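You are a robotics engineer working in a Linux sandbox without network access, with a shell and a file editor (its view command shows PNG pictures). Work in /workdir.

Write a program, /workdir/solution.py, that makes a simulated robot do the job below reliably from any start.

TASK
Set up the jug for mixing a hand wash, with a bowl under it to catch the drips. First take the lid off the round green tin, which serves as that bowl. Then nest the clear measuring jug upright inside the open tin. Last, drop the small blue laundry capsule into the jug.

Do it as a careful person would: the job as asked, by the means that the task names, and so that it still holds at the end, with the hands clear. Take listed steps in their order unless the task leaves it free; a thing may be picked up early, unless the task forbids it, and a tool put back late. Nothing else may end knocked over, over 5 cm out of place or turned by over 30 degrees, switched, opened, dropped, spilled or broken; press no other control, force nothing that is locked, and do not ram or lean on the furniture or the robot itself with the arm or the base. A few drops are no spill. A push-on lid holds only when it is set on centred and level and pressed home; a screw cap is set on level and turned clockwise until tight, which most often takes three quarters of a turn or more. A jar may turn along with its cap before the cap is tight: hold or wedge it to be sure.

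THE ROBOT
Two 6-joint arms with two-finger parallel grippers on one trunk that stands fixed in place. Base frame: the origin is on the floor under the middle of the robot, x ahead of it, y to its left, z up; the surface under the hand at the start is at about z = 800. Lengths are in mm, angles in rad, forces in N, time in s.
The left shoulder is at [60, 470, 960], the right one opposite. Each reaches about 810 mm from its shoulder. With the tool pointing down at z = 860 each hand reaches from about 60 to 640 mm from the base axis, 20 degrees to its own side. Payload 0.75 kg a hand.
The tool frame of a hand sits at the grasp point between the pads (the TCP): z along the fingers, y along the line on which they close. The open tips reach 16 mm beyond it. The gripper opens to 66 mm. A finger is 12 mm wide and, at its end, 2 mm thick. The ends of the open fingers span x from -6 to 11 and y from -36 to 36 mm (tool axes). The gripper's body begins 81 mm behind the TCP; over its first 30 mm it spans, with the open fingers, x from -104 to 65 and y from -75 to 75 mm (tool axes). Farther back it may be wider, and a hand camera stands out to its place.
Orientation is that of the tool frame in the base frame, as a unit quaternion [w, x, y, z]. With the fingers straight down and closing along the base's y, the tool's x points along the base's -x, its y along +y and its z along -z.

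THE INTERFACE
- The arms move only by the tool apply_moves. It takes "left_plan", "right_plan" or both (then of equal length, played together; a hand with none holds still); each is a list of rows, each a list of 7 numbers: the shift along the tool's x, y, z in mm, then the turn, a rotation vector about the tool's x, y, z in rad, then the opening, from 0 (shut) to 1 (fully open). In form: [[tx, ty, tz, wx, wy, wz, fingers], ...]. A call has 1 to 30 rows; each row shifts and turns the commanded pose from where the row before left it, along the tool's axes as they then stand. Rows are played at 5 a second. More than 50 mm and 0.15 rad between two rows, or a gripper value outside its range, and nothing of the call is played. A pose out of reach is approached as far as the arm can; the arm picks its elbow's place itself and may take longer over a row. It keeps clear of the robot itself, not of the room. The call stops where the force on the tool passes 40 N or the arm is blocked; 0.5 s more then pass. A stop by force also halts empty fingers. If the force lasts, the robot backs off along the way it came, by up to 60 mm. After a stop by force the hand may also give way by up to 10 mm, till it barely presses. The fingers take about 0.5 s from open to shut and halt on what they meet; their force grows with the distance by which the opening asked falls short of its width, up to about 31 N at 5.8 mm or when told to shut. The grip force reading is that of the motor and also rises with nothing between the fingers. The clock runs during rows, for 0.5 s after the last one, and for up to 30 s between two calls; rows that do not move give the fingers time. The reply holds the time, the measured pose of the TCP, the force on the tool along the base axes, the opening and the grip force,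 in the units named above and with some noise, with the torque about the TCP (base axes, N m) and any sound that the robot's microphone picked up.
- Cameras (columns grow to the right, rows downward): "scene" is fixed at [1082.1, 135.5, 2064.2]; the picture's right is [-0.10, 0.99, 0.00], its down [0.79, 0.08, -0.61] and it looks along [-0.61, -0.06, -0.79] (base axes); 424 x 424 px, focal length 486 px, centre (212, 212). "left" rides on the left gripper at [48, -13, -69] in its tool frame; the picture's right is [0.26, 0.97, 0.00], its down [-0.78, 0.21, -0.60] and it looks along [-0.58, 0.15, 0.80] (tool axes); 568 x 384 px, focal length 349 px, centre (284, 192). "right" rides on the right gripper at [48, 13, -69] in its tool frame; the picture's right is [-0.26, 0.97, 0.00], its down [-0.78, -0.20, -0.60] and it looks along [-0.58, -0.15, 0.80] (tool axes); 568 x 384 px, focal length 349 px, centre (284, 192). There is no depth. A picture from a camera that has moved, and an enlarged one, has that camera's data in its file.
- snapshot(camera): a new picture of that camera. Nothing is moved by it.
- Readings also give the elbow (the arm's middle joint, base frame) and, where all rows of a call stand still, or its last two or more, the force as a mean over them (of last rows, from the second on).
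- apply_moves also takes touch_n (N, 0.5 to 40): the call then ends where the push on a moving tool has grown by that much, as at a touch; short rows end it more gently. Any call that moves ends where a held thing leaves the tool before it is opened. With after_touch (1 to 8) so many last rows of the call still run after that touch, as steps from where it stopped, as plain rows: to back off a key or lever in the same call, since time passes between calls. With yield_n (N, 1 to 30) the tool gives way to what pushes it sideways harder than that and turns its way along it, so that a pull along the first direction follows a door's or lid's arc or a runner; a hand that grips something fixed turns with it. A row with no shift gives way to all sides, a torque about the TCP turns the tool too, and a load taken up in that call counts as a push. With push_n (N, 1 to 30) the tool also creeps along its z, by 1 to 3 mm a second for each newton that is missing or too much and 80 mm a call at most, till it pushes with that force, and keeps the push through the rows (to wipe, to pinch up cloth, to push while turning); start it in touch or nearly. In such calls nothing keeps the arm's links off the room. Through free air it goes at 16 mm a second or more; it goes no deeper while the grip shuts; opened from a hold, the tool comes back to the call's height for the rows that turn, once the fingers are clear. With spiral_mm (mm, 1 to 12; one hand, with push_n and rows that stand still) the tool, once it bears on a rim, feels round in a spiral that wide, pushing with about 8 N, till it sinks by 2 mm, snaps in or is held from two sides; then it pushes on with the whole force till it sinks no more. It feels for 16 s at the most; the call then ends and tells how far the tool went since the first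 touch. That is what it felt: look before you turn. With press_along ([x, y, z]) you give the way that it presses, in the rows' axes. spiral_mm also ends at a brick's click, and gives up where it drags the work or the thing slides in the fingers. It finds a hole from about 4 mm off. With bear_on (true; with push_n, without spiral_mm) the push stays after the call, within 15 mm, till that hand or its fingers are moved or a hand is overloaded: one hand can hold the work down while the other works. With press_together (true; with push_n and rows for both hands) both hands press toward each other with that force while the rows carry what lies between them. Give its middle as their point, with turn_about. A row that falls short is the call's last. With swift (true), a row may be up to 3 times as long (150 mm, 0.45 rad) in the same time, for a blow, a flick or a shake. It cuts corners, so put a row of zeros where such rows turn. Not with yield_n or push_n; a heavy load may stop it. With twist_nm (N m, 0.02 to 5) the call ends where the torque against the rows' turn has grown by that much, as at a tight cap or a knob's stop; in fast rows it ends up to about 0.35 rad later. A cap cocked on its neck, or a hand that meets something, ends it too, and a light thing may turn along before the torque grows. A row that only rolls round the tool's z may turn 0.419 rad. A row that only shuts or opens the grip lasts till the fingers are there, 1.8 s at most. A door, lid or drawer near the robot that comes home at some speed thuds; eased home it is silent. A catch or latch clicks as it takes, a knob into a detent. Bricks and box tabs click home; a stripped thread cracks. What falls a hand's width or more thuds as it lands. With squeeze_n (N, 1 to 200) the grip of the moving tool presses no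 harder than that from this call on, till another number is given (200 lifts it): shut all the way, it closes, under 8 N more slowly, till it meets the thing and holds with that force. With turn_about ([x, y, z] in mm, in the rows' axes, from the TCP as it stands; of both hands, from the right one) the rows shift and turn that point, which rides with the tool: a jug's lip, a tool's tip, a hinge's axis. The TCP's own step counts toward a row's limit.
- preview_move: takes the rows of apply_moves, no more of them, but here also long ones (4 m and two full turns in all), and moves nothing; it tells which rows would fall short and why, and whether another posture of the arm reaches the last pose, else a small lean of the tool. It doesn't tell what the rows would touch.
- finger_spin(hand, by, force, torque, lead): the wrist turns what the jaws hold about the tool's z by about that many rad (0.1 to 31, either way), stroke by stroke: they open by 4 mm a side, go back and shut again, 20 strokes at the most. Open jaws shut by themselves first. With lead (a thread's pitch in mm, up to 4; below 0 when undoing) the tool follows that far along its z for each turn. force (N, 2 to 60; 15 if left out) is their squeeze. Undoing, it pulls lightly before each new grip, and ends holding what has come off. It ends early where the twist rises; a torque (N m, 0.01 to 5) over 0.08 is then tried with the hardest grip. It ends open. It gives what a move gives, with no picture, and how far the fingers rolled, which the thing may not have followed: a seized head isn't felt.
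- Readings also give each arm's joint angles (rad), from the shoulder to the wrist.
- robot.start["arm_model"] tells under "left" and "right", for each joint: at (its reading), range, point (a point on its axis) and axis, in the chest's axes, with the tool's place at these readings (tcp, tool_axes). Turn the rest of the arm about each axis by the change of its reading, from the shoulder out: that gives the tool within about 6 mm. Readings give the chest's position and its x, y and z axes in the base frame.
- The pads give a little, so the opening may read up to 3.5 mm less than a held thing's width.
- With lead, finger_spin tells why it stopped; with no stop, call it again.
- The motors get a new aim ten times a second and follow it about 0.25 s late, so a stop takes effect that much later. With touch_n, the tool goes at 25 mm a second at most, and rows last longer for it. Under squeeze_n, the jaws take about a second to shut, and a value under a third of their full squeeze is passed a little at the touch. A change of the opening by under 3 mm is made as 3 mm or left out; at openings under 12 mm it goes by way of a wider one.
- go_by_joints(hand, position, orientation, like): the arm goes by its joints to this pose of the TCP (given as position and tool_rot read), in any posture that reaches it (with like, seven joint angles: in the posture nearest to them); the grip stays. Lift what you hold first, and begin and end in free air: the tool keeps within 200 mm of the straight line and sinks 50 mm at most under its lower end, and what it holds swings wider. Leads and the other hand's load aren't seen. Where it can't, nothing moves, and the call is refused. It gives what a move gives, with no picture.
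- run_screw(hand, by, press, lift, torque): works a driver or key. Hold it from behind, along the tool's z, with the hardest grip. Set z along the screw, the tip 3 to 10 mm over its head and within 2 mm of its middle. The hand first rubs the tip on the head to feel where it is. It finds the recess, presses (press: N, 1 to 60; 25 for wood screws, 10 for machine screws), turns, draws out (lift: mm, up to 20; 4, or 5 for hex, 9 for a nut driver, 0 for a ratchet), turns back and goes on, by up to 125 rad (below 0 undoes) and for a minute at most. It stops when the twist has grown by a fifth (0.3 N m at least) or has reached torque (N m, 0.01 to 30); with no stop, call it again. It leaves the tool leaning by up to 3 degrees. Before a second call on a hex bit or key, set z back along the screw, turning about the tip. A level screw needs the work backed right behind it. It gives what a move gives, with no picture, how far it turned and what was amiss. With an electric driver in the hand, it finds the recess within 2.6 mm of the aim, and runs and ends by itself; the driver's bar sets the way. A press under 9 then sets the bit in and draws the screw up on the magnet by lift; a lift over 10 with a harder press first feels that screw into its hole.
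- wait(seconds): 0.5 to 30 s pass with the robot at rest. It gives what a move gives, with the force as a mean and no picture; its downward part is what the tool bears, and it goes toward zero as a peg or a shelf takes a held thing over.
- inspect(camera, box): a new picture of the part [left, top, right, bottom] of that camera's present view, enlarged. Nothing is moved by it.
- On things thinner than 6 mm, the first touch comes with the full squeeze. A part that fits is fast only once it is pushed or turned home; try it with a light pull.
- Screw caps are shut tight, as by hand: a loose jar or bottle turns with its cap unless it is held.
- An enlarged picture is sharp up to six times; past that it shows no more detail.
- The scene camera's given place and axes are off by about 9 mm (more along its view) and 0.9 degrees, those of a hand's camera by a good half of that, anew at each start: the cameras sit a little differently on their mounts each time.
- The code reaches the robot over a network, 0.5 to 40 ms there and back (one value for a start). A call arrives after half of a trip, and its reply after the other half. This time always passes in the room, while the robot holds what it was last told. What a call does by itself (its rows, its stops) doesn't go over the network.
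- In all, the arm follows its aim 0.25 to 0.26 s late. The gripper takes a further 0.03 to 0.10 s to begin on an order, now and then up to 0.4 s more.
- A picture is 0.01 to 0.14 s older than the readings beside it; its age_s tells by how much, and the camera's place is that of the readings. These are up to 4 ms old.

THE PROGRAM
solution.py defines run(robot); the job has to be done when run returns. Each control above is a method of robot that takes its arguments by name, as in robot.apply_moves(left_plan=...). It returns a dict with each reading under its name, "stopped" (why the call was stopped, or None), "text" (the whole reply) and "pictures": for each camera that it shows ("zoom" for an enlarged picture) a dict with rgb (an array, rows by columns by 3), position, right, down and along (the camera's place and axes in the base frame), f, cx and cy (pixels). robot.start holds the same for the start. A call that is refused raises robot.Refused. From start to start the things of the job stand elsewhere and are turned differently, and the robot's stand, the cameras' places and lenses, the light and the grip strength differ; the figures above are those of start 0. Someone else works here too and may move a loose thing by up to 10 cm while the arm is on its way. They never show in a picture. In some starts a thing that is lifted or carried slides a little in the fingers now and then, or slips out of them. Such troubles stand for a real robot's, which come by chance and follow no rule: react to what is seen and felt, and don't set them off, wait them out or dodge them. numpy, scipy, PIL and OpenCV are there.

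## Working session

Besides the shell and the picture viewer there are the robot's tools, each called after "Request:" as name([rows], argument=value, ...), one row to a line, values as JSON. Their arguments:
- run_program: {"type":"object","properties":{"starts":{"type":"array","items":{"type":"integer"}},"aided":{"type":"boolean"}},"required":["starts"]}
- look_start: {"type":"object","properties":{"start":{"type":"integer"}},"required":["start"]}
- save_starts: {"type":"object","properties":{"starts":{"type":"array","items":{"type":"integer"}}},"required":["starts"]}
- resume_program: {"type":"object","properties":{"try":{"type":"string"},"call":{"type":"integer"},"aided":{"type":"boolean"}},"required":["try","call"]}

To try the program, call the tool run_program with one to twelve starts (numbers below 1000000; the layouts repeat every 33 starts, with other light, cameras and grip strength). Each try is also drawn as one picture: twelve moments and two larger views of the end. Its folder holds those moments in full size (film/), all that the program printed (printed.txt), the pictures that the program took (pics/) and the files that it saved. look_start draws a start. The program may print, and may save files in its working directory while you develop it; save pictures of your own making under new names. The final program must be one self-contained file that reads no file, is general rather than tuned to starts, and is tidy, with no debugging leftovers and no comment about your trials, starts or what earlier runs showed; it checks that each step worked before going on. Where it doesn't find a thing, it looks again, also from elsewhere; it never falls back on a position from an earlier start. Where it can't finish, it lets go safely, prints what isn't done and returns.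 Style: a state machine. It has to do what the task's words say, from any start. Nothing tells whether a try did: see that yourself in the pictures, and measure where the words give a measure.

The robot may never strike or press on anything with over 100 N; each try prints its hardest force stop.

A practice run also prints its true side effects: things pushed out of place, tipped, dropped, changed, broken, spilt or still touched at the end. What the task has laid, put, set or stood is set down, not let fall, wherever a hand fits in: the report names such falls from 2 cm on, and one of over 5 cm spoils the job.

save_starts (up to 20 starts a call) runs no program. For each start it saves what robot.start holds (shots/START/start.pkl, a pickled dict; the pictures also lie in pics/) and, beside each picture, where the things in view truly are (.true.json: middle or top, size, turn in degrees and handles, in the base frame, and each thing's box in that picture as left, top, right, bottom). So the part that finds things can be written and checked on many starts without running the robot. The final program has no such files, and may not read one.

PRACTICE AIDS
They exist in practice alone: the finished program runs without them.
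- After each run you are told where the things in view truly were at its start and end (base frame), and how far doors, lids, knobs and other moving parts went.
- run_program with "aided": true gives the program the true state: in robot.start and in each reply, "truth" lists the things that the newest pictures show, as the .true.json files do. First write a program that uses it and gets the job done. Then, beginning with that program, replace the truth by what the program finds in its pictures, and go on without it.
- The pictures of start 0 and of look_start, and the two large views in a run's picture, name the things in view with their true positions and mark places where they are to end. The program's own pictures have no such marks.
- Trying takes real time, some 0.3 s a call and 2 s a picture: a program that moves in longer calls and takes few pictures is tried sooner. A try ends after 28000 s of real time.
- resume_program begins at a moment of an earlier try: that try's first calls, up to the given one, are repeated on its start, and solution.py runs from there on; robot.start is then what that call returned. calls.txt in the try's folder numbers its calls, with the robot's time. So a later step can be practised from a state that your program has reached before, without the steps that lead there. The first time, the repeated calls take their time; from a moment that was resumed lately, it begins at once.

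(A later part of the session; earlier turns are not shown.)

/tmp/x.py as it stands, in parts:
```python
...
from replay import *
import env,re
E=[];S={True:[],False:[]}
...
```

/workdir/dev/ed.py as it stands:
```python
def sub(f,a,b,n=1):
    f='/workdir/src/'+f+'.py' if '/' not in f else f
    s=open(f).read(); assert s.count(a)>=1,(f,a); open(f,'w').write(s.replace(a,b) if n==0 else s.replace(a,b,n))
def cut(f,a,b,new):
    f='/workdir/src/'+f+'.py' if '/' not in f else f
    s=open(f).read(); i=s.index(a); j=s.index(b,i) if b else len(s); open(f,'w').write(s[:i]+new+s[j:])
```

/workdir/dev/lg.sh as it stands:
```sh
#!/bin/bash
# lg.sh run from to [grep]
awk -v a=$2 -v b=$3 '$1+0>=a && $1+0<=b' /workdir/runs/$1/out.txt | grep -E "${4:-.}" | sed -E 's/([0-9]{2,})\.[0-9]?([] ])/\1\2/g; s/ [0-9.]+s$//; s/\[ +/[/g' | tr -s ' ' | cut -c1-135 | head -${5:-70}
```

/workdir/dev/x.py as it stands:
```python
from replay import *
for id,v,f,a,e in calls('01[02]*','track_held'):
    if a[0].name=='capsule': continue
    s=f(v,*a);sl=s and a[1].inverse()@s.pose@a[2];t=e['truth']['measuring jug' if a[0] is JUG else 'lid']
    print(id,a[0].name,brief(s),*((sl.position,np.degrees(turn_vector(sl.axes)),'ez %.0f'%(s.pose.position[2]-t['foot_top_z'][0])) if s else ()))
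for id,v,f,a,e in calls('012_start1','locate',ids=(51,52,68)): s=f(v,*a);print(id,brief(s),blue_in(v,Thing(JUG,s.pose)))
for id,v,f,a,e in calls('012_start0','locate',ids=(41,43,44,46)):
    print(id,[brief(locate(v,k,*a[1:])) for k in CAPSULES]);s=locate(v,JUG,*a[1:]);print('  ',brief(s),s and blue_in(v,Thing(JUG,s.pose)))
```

```bash
cd /workdir; for r in 306 216; do n=$(grep "met something" runs/042_start$r/out.txt | head -1 | cut -d' ' -f1); echo $r; dev/lg.sh 042_start$r $((n-14)) $n 'move|grip|fly|PRINT' 14; done; echo 174; dev/lg.sh 042_start174 66 92 'move|grip' 12; n=$(grep "not settle" runs/042_start310/out.txt | head -1 | cut -d' ' -f1); echo 310;  dev/lg.sh 042_start310 $((n-14)) $n . 26; cd dev; sed -i 's/^import env$/import env,re/' /tmp/x.py; timeout 500 python3 - < /tmp/x.py
```

```text
306
68 move r [495 -20 852] miss [-1.1 -1.5 -9.6] F [28 19 -5.3] gap 60 str 573
70 move r [495 -20 852] miss [1.9 -0.2 0.5] F [-1.4 -0.9 -9. ] gap 60 str 576
72 move r [496 -20 825] miss [0.6 -0.2 -0.6] F [5.6 3.9 4. ] gap 60 str 574
74 move r [495 -19 815] miss [0.3 -0.8 -0.9] F [7.8 2.7 6.7] gap 59 str 572
77 grip 60 59 [499 -20 814]
81 move r [498 -18 852 ] miss [6.1 -0.8 11 ] F [-23 -17 1.7] gap 59 str 577
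81 PRINT RELAY: the hand has met something on its way down to the capsule
216
120 fly r [565 -66 876 ] miss [-0.5 0. -0.9] q [0.7 1. 0.9 -0.2 0.8 -2.8]
121 grip 60 60 [565 -66 873]
123 move r [569 -66 850] miss [-0.5 -0.6 -1.3] F [-11 -9.1 3.5] gap 60 str 550
125 move r [569 -66 823] miss [0.9 0.1 -0.4] F [3.9 2.7 5.5] gap 60 str 548
127 move r [570 -66 812] miss [0.4 -1.2 -1.6] F [5.1 3.9 5.3] gap 60 str 545
130 grip 60 59 [569 -66 810]
134 move r [573 -63 850] miss [1.5 1.2 10] F [-20 -16 1.3] gap 59 str 554
134 PRINT RELAY: the hand has met something on its way down to the capsule
174
67 move r [495 -20 824] miss [-0.1 -1.2 -3.4] F [3.4 2.6 4.7] gap 59 str 569
69 move r [495 -19 825] miss [0.8 -1.1 -2. ] F [-25 -16 3. ] gap 59 str 571
71 move r [495 -19 816] miss [0.4 -0.1 -0.3] F [-24 -16 3.4] gap 59 str 574
73 grip 0.0 29 [495 -18 816]
74 grip 60 59 [495 -18 816]
78 move r [494 -13 851] miss [0.2 0.7 -1.5] F [8. 4.7 4.3] gap 59 str 575
80 move r [494 -13 825] miss [-0.2 0.8 -0.2] F [4.8 2.2 4.9] gap 59 str 575
82 move r [493 -12 815] miss [-0.7 -0.2 -1. ] F [7.1 4.5 5.4] gap 59 str 572
84 grip 0.0 30 [494 -13 814]
85 move r [494 -13 832] miss [-1.2 -1.9 -9.1] F [3. 2.8 -8.9] gap 30 str 572
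87 move r [494 -12 910] miss [0.1 -0.8 -4.4] F [-0.2 -0.2 -8. ] gap 30 str 581
89 move r [461 -242 910] miss [0.2 -0.1 -2.7] F [15 4.6 -6.3] gap 30 str 463
310
183 move r [387 -142 1002] miss [1.2 0.3 -3.7] F [11 11 -0.3] gap 3.5 str 501
184 #73 track_held jug0 NO 0.55/0.66 [332 -146 885] tilt 0.8 yaw 68 err [1.5 -3.7 1.2]
185 move r [424 -247 1002] miss [0.1 0.3 -3.4] F [-2.7 0.6 -8.4] gap 3.5 str 493
186 #74 track_held jug0 ok 0.65/0.62 [390 -258 863] tilt 10 yaw 98 err [15 13 -20]
186 #75 track_level tin0 ok 0.77/0.54 [372 -283 796 ] tilt 0.5 yaw 0 err [2.4 -2.4 -4. ]
187 move r [422 -250 1022] miss [1.1 -0.8 -0.2] F [-18 -10 -9.8] gap 3.5 str 529
188 #76 track_held jug0 ok 0.72/0.57 [362 -296 926 ] tilt 11 yaw 93 err [-6.3 -15 28 ]
188 #77 track_level tin0 ok 0.79/0.53 [372 -283 796 ] tilt 0.4 yaw -0 err [2.7 -2. -4. ]
189 move r [421 -251 1003] miss [0.5 0.7 -4.2] F [17 9.8 3.6] gap 3.5 str 488
190 #78 track_held jug0 ok 0.73/0.73 [389 -259 864] tilt 12 yaw 99 err [16 15 -22]
190 #79 track_level tin0 ok 0.75/0.54 [372 -282 796] tilt 0.2 yaw 0 err [2.8 -1.4 -3.7]
191 move r [422 -248 1021] miss [2.8 -0.4 -1.8] F [-18 -11 -10] gap 3.5 str 533
192 #80 track_held jug0 ok 0.65/0.59 [361 -294 924 ] tilt 12 yaw 94 err [-8.3 -15 29 ]
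192 #81 track_level tin0 ok 0.82/0.53 [373 -282 796] tilt 0.5 yaw 0 err [3. -1.7 -3.5]
193 move r [421 -250 1004] miss [0.1 0.5 -3.7] F [18 9.7 4.1] gap 3.5 str 489
194 #82 track_held jug0 ok 0.65/0.66 [389 -259 865] tilt 12 yaw 100 err [17 15 -22]
194 #83 track_level tin0 ok 0.75/0.55 [372 -282 796] tilt 0.1 yaw -0 err [2.6 -1.3 -3.3]
195 move r [422 -247 1021] miss [2.7 -0.6 -2.4] F [-18 -11 -10] gap 3.5 str 532
196 #84 track_held jug0 ok 0.67/0.57 [361 -295 924] tilt 12 yaw 94 err [-7.8 -16 30]
196 #85 track_level tin0 ok 0.81/0.54 [372 -282 796] tilt 0.5 yaw 0 err [2.8 -1.7 -3.4]
197 move r [421 -250 1004] miss [1.7 0.7 -4.7] F [18 9.4 2.5] gap 3.5 str 490
197 PRINT NEST_JUG: the jug does not settle over the tin
197 STATE RECOVER t=364
170 [(3, '023_start178:87'), (3, '033_start355:69'), (4, '038_start361:68'), (14, '033_start360:72'), (28, '042_start360:58'), (28, '030_start360:71')]
[0.64, 0.65, 0.66, 0.68, 0.73, 0.73, 0.73, 0.74] [0.3, 0.32, 0.32, 0.34, 0.36, 0.37, 0.39, 0.43]
```

```bash
cd /workdir && ls && ls src dev bak && wc -l src/*.py
```

```text
bak
dev
dev0.py
pics
runs
shots
solution.py
src
start0
v
bak:
src_v2
v1.py
v2.py
v3.py
v4.py
v5.py
v6.py
v7.py

dev:
__pycache__
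basic.py
c_finger.py
calib.py
caps.py
data.py
dbg.py
ed.py
env.py
held.py
inject.json
inject.py
lag.py
lag2.py
lag3.py
lag4.py
lg.sh
mont.py
pm.py
replay.py
sumr.py
t_collect.py
t_debug.py
t_drop.py
t_floor.py
t_floor2.py
t_floor3.py
t_held.py
t_held2.py
t_inject.py
t_job.py
t_nested.py
t_plan.py
t_route.py
t_scene.py
t_shape.py
t_slide.py
t_tin.py
t_tin2.py
t_tipped.py
t_view.py
t_yaw0.py
t_yaw1.py
wrap.py
x.py
y.py

src:
00_head.py
10_arm.py
30_vision.py
35_shapes.py
37_things.py
40_hand.py
45_paths.py
50_plans.py
60_bench.py
70_errand.py
80_job.py
  132 src/00_head.py
  174 src/10_arm.py
  230 src/30_vision.py
  189 src/35_shapes.py
  207 src/37_things.py
   94 src/40_hand.py
   72 src/45_paths.py
  201 src/50_plans.py
  211 src/60_bench.py
  238 src/70_errand.py
  185 src/80_job.py
 1933 total
```

```bash
cd /workdir && cat src/70_errand.py
```

```text
# ---------------------------------------------------------------- handling

JUG_SEAT = Pose(np.array([3.0, 0.0, TIN_FLOOR]))        # off centre, so that its handle clears the tin
LAST_LEG = TIN_RADIUS + JUG_FOOT + 15
SETTLING = 2.0              # the fingers close further than this on a load only if it slides out of them
HELD_UP = 10.0              # a free hand ends less far short of its aim than this
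MOST_SKEW = 0.3             # of the capsule's sides to the pads, for a safe hold
SINKING_FORCE = 7.0         # what the joints' friction reads as while the hand sinks freely


class Errand:
    """One thing's way from where it lies to where it is let go."""

    def __init__(self, bench, plan):
        self.bench, self.plan = bench, plan
        self.hand, self.grip, self.kind = plan.hand, plan.grip, plan.thing.kind
        self.first_grasp = self.grasp = plan.grasp
        self.origin = plan.thing.pose
        self.gripping = False
        self.known_gap = None       # the opening when the grasp was last known well

    @property
    def holding(self):
        least, most = self.grip.held_gaps
        return self.gripping and least < self.hand.gap < most

    @property
    def resisted(self):
        """Whether something pushes up against the hand."""
        return self.hand.force[2] > SINKING_FORCE + 4

    @property
    def load(self):
        """The pose of the thing in the fingers."""
        return self.hand.tool @ self.grasp.inverse()

    @property
    def sag(self):
        """By how much the hand was lower than it read when it took the thing."""
        return np.clip(self.origin.position[2] - self.plan.thing.position[2], 0.0, 15.0)

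    def look(self):
        view = self.hand.look()
        if self.holding and self.kind in CAPSULES:
            bulk = np.vstack([beads(12, self.kind.radius + 3, z, 0)[:, :3] for z in (-4, self.kind.height + 2)])
            view.hide(self.load.apply(bulk), 4)
        return view

    def watch(self, name, radius):
        """Measure a thing's pose anew from the hand."""
        thing, view = self.bench.things[name], self.look()
        sighting = track(view, thing, radius)
        if sighting is None:
            raise Setback(f"the {name} is no longer where it was")
        if thing.kind.is_level:
            self.hand.level_by(view, sighting)
        self.bench.things[name] = Thing(thing.kind, sighting.pose)
        return sighting.pose

    def steer(self):
        """Come down to the grasp in stages, looking after every move; gives the thing's pose."""
        hand, name, up = self.hand, self.kind.name, self.plan.thing.up
        pose = self.watch(name, HAND_ERROR)
        for height in (self.grip.depth + 13, 10.0, 0.0):
            for attempt in range(6):
                aim = (pose @ self.grasp).shifted(height * up)
                hand.move(aim, 10.0)
                if (hand.tool.position - aim.position) @ up > HELD_UP:
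                    raise Setback(f"the hand has met something on its way down to the {name}")
                pose = self.watch(name, 30.0 if self.kind.tilts else 12.0)
                miss = pose.apply(self.grasp.position) + height * up - hand.tool.position
                across = hand.tool.axes[:, 1]
                miss = miss @ np.c_[np.cross(across, up), across, up]
                if (abs(miss) < np.array(self.grip.tolerance) * (1 + height / self.grip.depth + attempt / 4)).all():
                    break
            else:
                raise Setback(f"the hand does not settle over the {name}")
        return pose

    def square_up(self):
        """Turn a capsule square to the fingers by a first pinch on the table; the plan turns with it."""
        hand, plan, before = self.hand, self.plan, self.steer()
        with suppress(Setback):         # the arm may take its turning for its loss
            hand.grip(0.0, 18, squeeze_n=self.grip.squeeze)
        hand.grip(self.grip.open_gap, 4, squeeze_n=200)
        hand.follow(ascent(hand, hand.tool, hand.tool.position[2] + self.grip.depth + HOVER, 10.0))
        sighting = locate(hand.look(), self.kind, before.position, HAND_ERROR)
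        if sighting is None:
            raise Setback("the capsule is no longer where it was")
        self.bench.things["capsule"] = Thing(self.kind, sighting.pose)
        turning = Pose(np.zeros(3), about(2, sighting.pose.yaw - before.yaw))
        self.grasp = turning.inverse() @ plan.grasp
        self.plan = replace(plan, grasp=self.grasp, goal=plan.goal @ turning)

    def pick_up(self):
        hand, grip = self.hand, self.grip
        hovering = (self.origin @ self.grasp).shifted((grip.depth + HOVER) * self.plan.thing.up)
        self.bench.go(hand, hovering, SMALL_THINGS)
        hand.grip(grip.open_gap)
        if self.kind in CAPSULES and abs(self.grasp.axes[:2, 1]).min() > np.sin(MOST_SKEW):
            self.square_up()
        self.origin = self.steer()
        miss = (self.origin @ self.grasp).inverse().apply(hand.tool.position)
        self.first_grasp = self.grasp = self.grasp @ Pose(miss * (1, 0, 1))
        hand.grip(0.0, 6, squeeze_n=grip.squeeze)
        self.gripping, self.known_gap = True, hand.gap
        self.check_hold()
        hand.move(hand.tool.shifted(18 * UP), 5.0)
        self.check_hold()

    def check_hold(self):
        if not self.holding:
            raise Setback(f"the {self.kind.name} is not in the fingers")

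    def watch_load(self):
        """Measure how the thing sits in the fingers; a slide that is felt but not seen counts as a long one."""
        self.check_hold()
        view, tool = self.hand.look(), self.hand.tool
        sighting = self.kind.held_shape and track_held(view, self.kind, tool, self.first_grasp)
        if sighting and sighting.seen > 0.35:
            self.known_gap = self.hand.gap
        if self.hand.gap < self.known_gap - SETTLING:
            self.grasp = self.first_grasp.shifted(0.7 * self.grip.depth * UP)
        elif sighting:
            self.grasp = sighting.pose.inverse() @ tool
        return view

    def bring(self, pose, step):
        """Move the held thing to a pose, setting it upright as far as the reach allows."""
        pose = pose.shifted(self.sag * UP)
        planned = (pose @ self.plan.grasp).axes
        righting = turn_vector(swing(planned @ self.grasp.axes[2], UP))
        for share in (1.0, 0.5, 0.0):
            tool = Pose(pose.position, turn(share * righting) @ planned @ self.grasp.axes.T) @ self.grasp
            if self.hand.reaches(self.hand.solve(tool), 0.3):
                break
        self.hand.move(tool, step)
        self.check_hold()

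    def carry(self):
        """Bring the thing over its goal, with a look at it before it comes over what stands there."""
        start, goal = carried(self.origin), carried(self.plan.goal)
        way = goal.position - start.position
        share = 1 - LAST_LEG / max(norm(way), 1.0)
        halt = start.shifted(share * way).turned(about(2, share * wrap(goal.yaw - start.yaw)))
        for pose in (start, halt, goal) if share > 0.25 else (start, goal):
            self.watch_load()
            self.bring(pose, 16.0)

    def hoist(self, tool, step):
        """Take the loaded tool to a pose, over the other things."""
        cylinders = np.vstack([self.bench.cylinders(but=self.kind.name), SMALL_THINGS])
        riding = loaded_spheres(self.kind, self.grasp)
        self.hand.follow(route(self.hand, self.hand.tool, tool, cylinders, riding, step)[0])
        self.check_hold()

    def set_down(self, pose):
        """Lower the thing until it stands, let go and rise."""
        hand = self.hand
        self.watch_load()
        self.bring(pose.shifted(12 * UP), 8.0)
        pressed = 0.0
        for _ in range(22):
            height = hand.reading.position[2]
            hand.push(-2.5 * UP)
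            pressed = max(pressed + 2.5 - (height - hand.reading.position[2]), 0)
            if pressed > (2.5 if self.resisted else 6.0):
                break
        hand.push(0.7 * pressed * UP)
        self.bench.things[self.kind.name] = Thing(self.kind, pose)
        self.let_go()

    def let_go(self):
        hand, grip = self.hand, self.grip
        hand.grip(max(grip.open_gap - 10, hand.gap + 12), 4, squeeze_n=200)
        self.gripping = False
        hand.follow(ascent(hand, hand.tool, hand.tool.position[2] + grip.depth + HOVER, 10.0))
        hand.grip(FULL_GAP)

    def put_aside(self):
        self.pick_up()
        if self.kind.tilts:
            self.hoist(carried(self.plan.goal) @ self.grasp, 20.0)
        else:
            self.carry()
        self.set_down(self.plan.goal)

    def centre_over_tin(self, height):
        """Bring the jug's foot over the tin's middle at this height; gives the pose that it is to have."""
        for attempt in range(6):
            if self.resisted:
                raise Setback("the jug has met something on its way into the tin")
            view, tin = self.watch_load(), self.bench.things["tin"]
            if height > TIN_HEIGHT:         # lower down, the jug hides too much of the tin
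                sighting = (track_level(view, VEILED_TIN, tin.position, HAND_ERROR)
                            or locate(view, TIN, tin.position, SEARCH_RADIUS))
                if sighting is None:
                    raise Setback("the tin is not under the jug")
                tin = self.bench.things["tin"] = Thing(TIN, sighting.pose)
            goal = Pose(on_table(tin.position), self.plan.goal.axes) @ JUG_SEAT
            if norm(flat(self.load.position - goal.position)) < 5 + attempt:
                return goal
            self.bring(goal.shifted((height - TIN_FLOOR) * UP), 8.0)
        raise Setback("the jug does not settle over the tin")

    def nest(self):
        self.pick_up()
        self.carry()
        goal = self.centre_over_tin(CARRY_HEIGHT)
        for height in (72.0, 45.0):
            self.bring(goal.shifted((height - TIN_FLOOR) * UP), 8.0)
            goal = self.centre_over_tin(height)
        self.set_down(goal)

    def drop(self):
        self.pick_up()
        hand, tool = self.hand, self.plan.goal @ self.plan.grasp
        jug = self.bench.things["jug"]
        relative = jug.pose.inverse() @ tool
        self.hoist(viewpoint(hand, self.look(), tool, jug, loaded_spheres(self.kind, self.grasp)), 25.0)
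        tool = Pose(self.watch("jug", HAND_ERROR).apply(relative.position), tool.axes)
        for pose in (above_mouth(tool), tool):
            hand.move(pose, 10.0)
        self.bench.things["capsule"] = Thing(self.kind, jug.pose)
        self.let_go()

    def break_off(self):
        """Stand a held thing on a safe spot, and take the open hand away."""
        if self.holding:
            spot = self.plan.goal if self.kind.tilts else Pose(self.origin.position, about(2, self.origin.yaw))
            self.hoist((spot @ self.grasp).shifted(25 * UP), 20.0)
            self.set_down(spot)
        else:
            if self.gripping:
                self.bench.things[self.kind.name] = Thing(self.kind, self.load)
            self.let_go()
```

```bash
cd /workdir && cat src/00_head.py src/10_arm.py src/40_hand.py src/80_job.py
```

```text
"""Open the green tin, nest the measuring jug in it and drop the capsule into the jug.

The job is a state machine (class Job). Its SURVEY state looks at the table and
chooses the next step from what it sees, so every step is checked before the
next one begins, and a step that was disturbed is done again.

The arms' readings are good to a few millimetres but off by some degrees, so
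things are found by fitting their known shapes to pictures, and every grasp is
steered by the hand's own camera. Lengths are in mm, angles in rad, forces in N.
"""
from collections import Counter
from contextlib import suppress
from copy import copy
from dataclasses import dataclass, field, replace
from enum import Enum, auto
from functools import cache, lru_cache, partial

import cv2
import numpy as np
from scipy.spatial.transform import Rotation

UP = np.array([0.0, 0.0, 1.0])
SIDES = ("left", "right")


class Setback(Exception):
    """A step did not work; the table is surveyed anew."""


# ---------------------------------------------------------------- geometry

def norm(v):
    return np.linalg.norm(v, axis=-1)


def unit(v):
    return v / np.maximum(norm(v), 1e-9)[..., None]


def flat(v):
    """The horizontal part of a vector."""
    return v * (1.0, 1.0, 0.0)


def wrap(angle):
    return (angle + np.pi) % (2 * np.pi) - np.pi


def heading(angle):
    """Horizontal unit vectors at these angles from the base's x."""
    return np.stack([np.cos(angle), np.sin(angle), np.zeros_like(angle)], -1)


def bearing(v):
    return np.arctan2(v[..., 1], v[..., 0])


def about(axis, angle):
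    """Rotation matrices about the x (0), y (1) or z (2) axis."""
    i, j = (axis + 1) % 3, (axis + 2) % 3
    m = np.zeros(np.shape(angle) + (3, 3))
    m[..., axis, axis] = 1.0
    m[..., i, i] = m[..., j, j] = np.cos(angle)
    m[..., j, i] = np.sin(angle)
    m[..., i, j] = -np.sin(angle)
    return m


def turn(vector):
    return Rotation.from_rotvec(vector).as_matrix()


def turn_vector(matrix):
    return Rotation.from_matrix(matrix).as_rotvec()


def swing(a, b):
    """The smallest rotation that takes direction a to direction b."""
    axis = np.cross(unit(a), unit(b))
    return turn(unit(axis) * np.arctan2(norm(axis), unit(a) @ unit(b)))


def tool_axes(yaw, lean=0.0, roll=0.0):
    """A tool that points down, its camera looking toward yaw.

    The fingers lean toward yaw by lean, and to the left of it by roll.
    """
    return about(2, yaw) @ about(0, roll) @ about(1, np.pi - np.asarray(lean))


@dataclass(frozen=True)
class Pose:
    """A position with axes, or an array of them."""
    position: np.ndarray
    axes: np.ndarray = field(default_factory=lambda: np.eye(3))

    def __matmul__(self, other):
        return Pose(self.apply(other.position), self.axes @ other.axes)

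    def __getitem__(self, index):
        return Pose(self.position[index], self.axes[index])

    def apply(self, points):
        return self.position + (self.axes @ np.asarray(points)[..., None])[..., 0]

    def inverse(self):
        return Pose(np.zeros(3), np.swapaxes(self.axes, -1, -2)) @ Pose(-self.position)

    def shifted(self, shift):
        return Pose(self.position + shift, self.axes)

    def turned(self, rotation):
        return Pose(self.position, rotation @ self.axes)

    @property
    def yaw(self):
        """The bearing of its x axis once it is swung upright."""
        m = self.axes
        return np.arctan2(m[..., 1, 0] - m[..., 0, 1], m[..., 0, 0] + m[..., 1, 1])

    @property
    def tilt(self):
        return np.arccos(np.clip(self.axes[..., 2, 2], -1, 1))


def grid(*ranges):
    """All combinations of these values, as one flat array for each range."""
    return [a.ravel() for a in np.meshgrid(*ranges, indexing="ij")]


def lattice(x, y, z):
    return np.stack(grid(x, y, z), -1)


# ---------------------------------------------------------------- arms

FULL_GAP = 66.0
TIP_LENGTH = 16.0
ROW_SHIFT, ROW_TURN, ROWS_PER_CALL = 48.0, 0.145, 30
STRETCH_RESERVE = 28.0      # near full stretch, friction reads as a large force
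JOINT_RESERVE = 0.15
MOST_LEAD = 0.08            # of a joint's command over its reading


class Link:
    """The robot's controls, with the newest readings kept at hand."""

    def __init__(self, robot):
        self.robot = robot
        self.readings = robot.start

    def apply_moves(self, **arguments):
        self.readings = self.robot.apply_moves(**arguments)

    def go_by_joints(self, **arguments):
        self.readings = self.robot.go_by_joints(**arguments)

    def picture(self, camera):
        return self.robot.snapshot(camera=camera)["pictures"][camera]


class Arm:
    """Kinematics and moves of one arm, as its motors read them.

    Its six angles are the waist's bearing, the upper arm's slant from the
    vertical, the elbow's bend and the wrist's roll, bend and roll.
    """

    def __init__(self, link, side):
        self.link, self.side = link, side
        start = link.robot.start
        model = start["arm_model"][side]
        points = np.array(model["point"] + [model["tcp"]]) + start["chest position"]
        self.shoulder = points[1]
        self.upper, self.fore, self.last = norm(np.diff(points[[1, 3, 5, 7]], axis=0))
        self.reach = self.upper + self.fore - STRETCH_RESERVE
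        self.limits = np.array(model["range"])[[0, 1, 3, 4, 5, 6]]
        self.limits[1] += self.angles_for(Pose(points[7], np.array(model["tool_axes"]).T))[1] - model["at"][1]
        self.limits[4, 0] = 0.15
        self.opening = 1.0
        self.command = self.angles      # the soft joints trail it
        self.adrift = True              # while the command is known only roughly

    @property
    def reading(self):
        w, x, y, z = self.link.readings[self.side + "_tool_rot"]
        return Pose(np.array(self.link.readings[self.side + "_position"]),
                    Rotation.from_quat([x, y, z, w]).as_matrix())

    @property
    def angles(self):
        return self.angles_for(self.reading)

    @property
    def gap(self):
        return self.link.readings[self.side + "_finger_gap"]

    @property
    def force(self):
        return np.array(self.link.readings[self.side + "_contact_force"])

    def angles_for(self, reading):
        """The angles at which the tool's pose reads like this, with the elbow up."""
        line = reading.position - self.last * reading.axes[..., 2] - self.shoulder
        a, b = self.upper, self.fore
        c = np.clip(norm(line), 20.0, a + b - 0.01)
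        waist = bearing(line)
        slant = (np.arctan2(norm(flat(line)), line[..., 2])
                 - np.arccos((a * a + c * c - b * b) / (2 * a * c)))
        bend = np.arccos((c * c - a * a - b * b) / (2 * a * b))
        m = about(1, -slant - bend) @ about(2, -waist) @ reading.axes
        return np.stack([waist, slant, bend, np.arctan2(m[..., 1, 2], m[..., 0, 2]),
                         np.arccos(np.clip(m[..., 2, 2], -1, 1)),
                         np.arctan2(m[..., 2, 1], -m[..., 2, 0])], -1)

    @staticmethod
    def forearm_axes(q):
        return about(2, q[..., 0]) @ about(1, q[..., 1] + q[..., 2]) @ about(2, q[..., 3])

    def elbow(self, q):
        return self.shoulder + self.upper * (about(2, q[..., 0]) @ about(1, q[..., 1]))[..., 2]

    def wrist(self, q):
        return self.elbow(q) + self.fore * self.forearm_axes(q)[..., 2]

    def reading_at(self, q):
        axes = self.forearm_axes(q) @ about(1, q[..., 4]) @ about(2, q[..., 5])
        return Pose(self.wrist(q) + self.last * axes[..., 2], axes)

    def stretch(self, q):
        return norm(self.wrist(q) - self.shoulder)

    def reaches(self, q, slack=0.0):
        """Whether the arm takes these angles; slack (0 to 1) spends that part of its reserve."""
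        reserve = JOINT_RESERVE * (1 - slack)
        inside = (q > self.limits[:, 0] + reserve) & (q < self.limits[:, 1] - reserve)
        line = self.wrist(q) - self.shoulder
        return (inside.all(-1) & (norm(flat(line)) > 150 - 40 * slack)
                & (norm(line) < self.reach + (STRETCH_RESERVE - 3) * slack))

    def within_limits(self, path):
        """A path's angles, each held back where its joint ends."""
        return np.clip(np.unwrap(path, axis=0), *(self.limits + (0.05, -0.05)).T)

    def friction_lead(self, q, direction):
        """How far the command has to be ahead for the joints to move this way."""
        lever = norm(flat(self.wrist(q) - self.shoulder))
        forward = (0.001, -0.007, 0.0, 0.003, 0.003, 0.002)
        backward = (-0.003, -0.010 - 0.000055 * lever, -0.015, -0.003, -0.003, -0.003)
        return np.where(direction > 0, forward, backward)

    def follow(self, path):
        """Go through these angles, one row each."""
        q, command, steps = self.angles, self.command, []
        lead = np.clip(wrap(command - q), -MOST_LEAD, MOST_LEAD)
        for aim in path:
            step = aim - q
            lack = self.friction_lead(aim, step) - lead
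            rate = np.maximum((lack * step > 0) * abs(step) / 0.003, norm(step) / 0.5)
            lead = lead + np.minimum(rate, 1) * lack
            steps.append((self.rows(command, aim + lead), aim + lead))
            q, command = aim, aim + lead
        while steps:
            rows = []
            while steps and len(rows) < ROWS_PER_CALL - 4:
                more, command = steps.pop(0)
                rows += more
            self.play(rows, command)

    def push(self, shift):
        """Shift the command, whether or not the tool can follow."""
        command = self.angles_for(self.reading_at(self.command).shifted(shift))
        self.play(self.rows(self.command, command), command)

    def grip(self, gap, rows=2, **options):
        self.opening = float(np.clip(gap / FULL_GAP, 0, 1))
        self.play([[0, 0, 0, 0, 0, 0, self.opening]] * rows, self.command, **options)

    def rows(self, start, end):
        """The fewest rows that take the command from one set of angles to another."""
        change = self.reading_at(start).inverse() @ self.reading_at(end)
        shift, twist = change.position, turn_vector(change.axes)
        n = int(max(norm(shift) / ROW_SHIFT, norm(twist) / ROW_TURN)) + 1
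        return [[float(v) for v in (*(turn(-twist * i / n) @ shift / n), *(twist / n), self.opening)]
                for i in range(n)]

    def play(self, rows, command, **options):
        self.link.apply_moves(**{self.side + "_plan": rows}, **options)
        self.arrive(command)

    def anchor(self, command):
        """Rows only change the command; this tells it outright, so that it is known."""
        pose = self.reading_at(command)
        self.link.go_by_joints(hand=self.side, position=pose.position.tolist(),
                               orientation=np.roll(Rotation.from_matrix(pose.axes).as_quat(), 1).tolist(),
                               like=list(self.link.robot.start[self.side + "_joint angles"]))
        self.adrift = False
        self.arrive(command)

    def arrive(self, command):
        stopped, short = self.link.readings["stopped"], "out of reach" in self.link.readings["text"]
        halted = stopped and not np.array_equal(command, self.command)
        self.command = self.angles if halted or short else command
        if stopped or (short and not self.adrift):
            self.adrift = True
            raise Setback(stopped or f"the {self.side} arm fell short of its path")


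# ---------------------------------------------------------------- hands

# Corners of a finger in tool axes; y counts from its pad.
FINGER_CORNERS = np.array(
    [(x, y, z) for xs, ys, z in (((-2.3, 7.8), (0, 1), 16), ((-21, 20), (24,), -36),
                                 ((-26, 25), (6, 28), -52), ((-24, 27), (7, 28), -63))
     for x in xs for y in ys], float)


def eased(steps):
    """Fractions up to 1, at most 1/steps apart, and closer at both ends."""
    n = int(steps) + (3 if steps > 1.5 else 1)
    speed = np.minimum(np.minimum(np.arange(1, n + 1), np.arange(n, 0, -1)), 3)
    return (np.cumsum(speed) / speed.sum())[:, None]


class Hand(Arm):
    """An arm with its camera. It learns by how much its wrist's joints are off their readings."""

    def __init__(self, link, side):
        super().__init__(link, side)
        self.given_mount = self.reading.inverse() @ given_pose(link.robot.start["pictures"][side])
        self.mount = self.given_mount
        self.offsets = np.zeros(3)
        self.offset_covariance = np.diag([0.04, 0.03, 0.055]) ** 2
        self.mishaps = []           # poses in which a step failed; plans avoid them

    def wrist_joints(self, q):
        """The axes of the wrist's three joints, as columns."""
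        forearm = self.forearm_axes(q)
        return np.stack([forearm[..., 2], forearm[..., 1], (forearm @ about(1, q[..., 4]))[..., 2]], -1)

    def pose(self, q):
        """The tool's true pose at these angles."""
        return self.reading_at(q).turned(turn(self.wrist_joints(q) @ self.offsets))

    def solve(self, pose):
        """The angles at which the tool truly has this pose."""
        return self.angles_for(pose.turned(turn(-self.wrist_joints(self.angles_for(pose)) @ self.offsets)))

    @property
    def tool(self):
        return self.pose(self.angles)

    def line(self, start, end, step=20.0):
        """The angles along a straight move that eases in and out."""
        shift, twist = end.position - start.position, turn_vector(end.axes @ start.axes.T)
        s = eased(max(norm(shift) / step, norm(twist) / min(0.1, step / 150)))
        return self.solve(start.shifted(s * shift).turned(turn(s * twist)))

    def arc(self, start, end, step=35.0):
        """The angles along a move in which all joints turn evenly."""
        poses = self.pose(np.linspace(start, end, 9))
        pieces = poses[:-1].inverse() @ poses[1:]
        steps = max(norm(pieces.position).sum() / step, norm(turn_vector(pieces.axes)).sum() / 0.125)
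        return start + eased(steps) * (end - start)

    def move(self, pose, step=20.0):
        path = self.line(self.tool, pose, step)
        if not self.reaches(path[-1], 1.0) or abs(np.diff(np.vstack([self.angles, path]), axis=0)).max() > 0.5:
            raise Setback(f"the {self.side} arm is at the end of its reach")
        self.follow(path)

    def calibrate(self):
        """Find where the camera sits from the outline of the fingers. Tells whether it was clear."""
        camera = Pose(self.given_mount.position)
        view = View(self.link.picture(self.side), self.given_mount)
        fingers = fit(view, fingers_shape(self.gap, camera.position), camera,
                      [4.0] * 3 + [0.006] * 3, spreads=(30, 30, 20, 12, 8, 4, 2, 2))
        if fingers.support > 0.75:
            self.mount = camera @ fingers.pose.inverse() @ self.given_mount
        return fingers.support > 0.75

    def look(self):
        view = View(self.link.picture(self.side), self.tool @ self.mount)
        for sign in (1, -1):
            view.hide(self.tool.apply((FINGER_CORNERS + (0, self.gap / 2, 0)) * (1, sign, 1)), 4)
        return view

    def level_by(self, view, sighting):
        """Learn from the apparent tilt of a thing, unless it truly leans; correct view and sighting."""
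        tool, joints = self.tool, self.wrist_joints(self.angles)
        tilt = turn_vector(swing(sighting.pose.axes[:, 2], UP))[:2]
        covariance = self.offset_covariance + np.eye(3) * 0.003 ** 2
        noise = 3 * sighting.covariance[3:5, 3:5] + np.eye(2) * 0.008 ** 2
        spread = joints[:2] @ covariance @ joints[:2].T + noise
        if tilt @ np.linalg.solve(spread, tilt) < 4.0 ** 2:
            gain = covariance @ joints[:2].T @ np.linalg.inv(spread)
            self.offsets = self.offsets + gain @ tilt
            self.offset_covariance = covariance - gain @ joints[:2] @ covariance
            correction = self.tool @ tool.inverse()
            view.pose, sighting.pose = correction @ view.pose, correction @ sighting.pose


# ---------------------------------------------------------------- the job

class State(Enum):
    PREPARE = auto()
    SURVEY = auto()
    OPEN_TIN = auto()
    NEST_JUG = auto()
    DROP_CAPSULE = auto()
    RELAY = auto()
    RECOVER = auto()
    WITHDRAW = auto()
    END = auto()


STEPS = {State.OPEN_TIN: "take the lid off the tin",
         State.NEST_JUG: "nest the jug in the tin",
         State.DROP_CAPSULE: "drop the capsule into the jug"}
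ROOMY, NORMAL, TIGHT = -0.6, 0.0, 0.5       # how much of the arms' reserves a plan spends
MOST_SURVEYS = 16
MOST_SETBACKS, MOST_ALIKE = 10, 4


class Job:
    """The state machine: each state's method returns the next state."""

    def __init__(self, robot):
        self.robot = robot
        self.bench = Bench(Link(robot))
        self.errand = None
        self.done = dict.fromkeys(STEPS, False)
        self.surveys = 0
        self.setbacks = Counter()
        self.detour = None
        self.relays = Counter()

    @property
    def undone(self):
        return [step for step in STEPS if not self.done[step]]

    def run(self):
        state = State.PREPARE
        while state is not State.END:
            try:
                state = getattr(self, state.name.lower())()
            except (Setback, self.robot.Refused) as trouble:
                print(f"{state.name}: {trouble}")
                self.setbacks[str(trouble)] += 1
                state = State.RECOVER if self.setbacks.total() < MOST_SETBACKS + 4 else State.END
        for step in self.undone:
            print(f"Not done: {STEPS[step]}.")

    def prepare(self):
        """Calibrate each hand's camera on its fingers, with something light behind them."""
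        for hand in self.bench.hands:
            self.bench.park(hand)
            hand.grip(FULL_GAP)
            for yaw, lean in ((0.0, 0.9), (0.0, 1.2), (0.7, 0.9), (-0.7, 0.9), (0.0, 0.3)):
                self.bench.fly(hand, rest_pose(hand, yaw, lean))
                if hand.calibrate():
                    break
        return State.SURVEY

    def survey(self):
        """Find all things, and choose the first step that is not done."""
        bench = self.bench
        bench.forget_views()
        self.surveys += 1

        lid = bench.find(SEATED_LID, LID)
        self.done[State.OPEN_TIN] = lid.kind is LID
        if lid.kind is SEATED_LID:
            bench.things["tin"] = Thing(TIN, Pose(on_table(lid.position)))
        tin = bench.find(TIN) if lid.kind is LID or "tin" not in bench.things else bench.things["tin"]

        jug = (lid.kind is LID and bench.find_nested()) or bench.find(JUG)
        self.done[State.NEST_JUG] = norm(jug.position - tin.position) < JUG_FOOT and jug.pose.tilt < 0.12
        if not np.isfinite(bench.front):
            bench.front = min(tin.position[0] - TIN_RADIUS, jug.position[0] - JUG_FOOT)

        if blue_in(bench.views[-1], jug):
            capsule = bench.things["capsule"] = Thing(CAPSULES[0], jug.pose)
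        else:
            capsule = bench.find(*CAPSULES)
        self.done[State.DROP_CAPSULE] = norm(capsule.position - jug.position) < JUG_FOOT - 5

        return self.undone[0] if self.undone and self.surveys < MOST_SURVEYS else State.WITHDRAW

    def open_tin(self):
        lid = self.bench.things["lid"]
        cylinders = np.vstack([self.bench.things[name].cylinders for name in ("jug", "capsule")])
        for slack in (NORMAL, TIGHT):
            plan = self.bench.plan_aside(lid, lambda spot: cheapest(
                plan_move(hand, lid, spot, cylinders, slack) for hand in self.bench.hands))
            if plan:
                return self.carry_out(plan, Errand.put_aside)
        raise Setback("there is no spot for the lid within reach")

    def nest_jug(self):
        jug, capsule = self.bench.things["jug"], self.bench.things["capsule"]
        plan = None if jug.kind is TIPPED_JUG else self.plan_nesting(jug, self.slack_for("jug"))
        if plan is None:
            self.detour = self.plan_relay(jug, self.plan_nesting)
            if self.detour is None:
                raise Setback("the jug is out of reach")
            return State.RELAY
        plan_dropping = partial(self.plan_dropping, Thing(JUG, plan.goal))
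        if plan_dropping(capsule, self.slack_for("capsule")) is None:
            self.detour = self.plan_relay(capsule, plan_dropping)
            if self.detour:
                return State.RELAY
        if norm(capsule.position - plan.goal.position) < TIN_RADIUS:
            raise Setback("the capsule lies in the tin")
        return self.carry_out(plan, Errand.nest)

    def drop_capsule(self):
        jug, capsule = self.bench.things["jug"], self.bench.things["capsule"]
        for slack in (NORMAL, TIGHT):
            if plan := self.plan_dropping(jug, capsule, slack):
                return self.carry_out(plan, Errand.drop)
        self.detour = self.plan_relay(capsule, partial(self.plan_dropping, jug))
        if self.detour is None:
            raise Setback("the capsule is out of reach")
        return State.RELAY

    def relay(self):
        """No hand can take a thing straight to its goal: put it where one can."""
        self.relays[self.detour.thing.kind.name] += 1
        return self.carry_out(self.detour, Errand.put_aside)

    def recover(self):
        if self.errand:
            self.errand.hand.mishaps.append(self.errand.hand.tool)
            self.errand.break_off()
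            self.errand = None
        hopeful = self.setbacks.total() < MOST_SETBACKS and max(self.setbacks.values()) < MOST_ALIKE
        return State.SURVEY if hopeful else State.WITHDRAW

    def withdraw(self):
        for hand in self.bench.hands:
            self.bench.park(hand)
        return State.END

    def carry_out(self, plan, action):
        self.errand = Errand(self.bench, plan)
        action(self.errand)
        self.errand = None
        return State.SURVEY

    def slack_for(self, name):
        """A thing is rather fetched at a stretch than relayed again and again."""
        return TIGHT if self.relays[name] > 1 else NORMAL

    def plan_nesting(self, jug, slack):
        tin, capsule = self.bench.things["tin"], self.bench.things["capsule"]
        spot = on_table(tin.position, TIN_FLOOR)

        def hindrance(goals):
            return 4 * np.maximum(1 - norm(flat(goals.apply((HANDLE_BAR, 0, 0)) - capsule.position)) / 180, 0)

        jug, cylinders = Thing(JUG, jug.pose), self.bench.cylinders(but="jug")
        return cheapest(plan_move(hand, jug, spot, cylinders, slack, hindrance) for hand in self.bench.hands)

    def plan_dropping(self, jug, capsule, slack):
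        cylinders = np.vstack([jug.cylinders] + [self.bench.things[name].cylinders for name in ("tin", "lid")])
        return cheapest(plan_drop(hand, capsule, jug, cylinders, slack) for hand in self.bench.hands)

    def plan_relay(self, thing, plan_next):
        """A plan to put a thing on a spot from which the next step has a plan."""
        cylinders = self.bench.cylinders(but=thing.kind.name)

        def planner(slack, next_slack, spot):
            plan = cheapest(plan_move(hand, thing, spot, cylinders, slack) for hand in self.bench.hands)
            following = plan and plan_next(Thing(thing.kind, plan.goal), next_slack)
            return following and replace(plan, cost=plan.cost + 2 * following.cost)

        for slacks in ((NORMAL, ROOMY), (TIGHT, ROOMY), (TIGHT, NORMAL), (TIGHT, TIGHT)):
            if plan := self.bench.plan_aside(thing, partial(planner, *slacks)):
                return plan
        return None


def run(robot):
    Job(robot).run()
```

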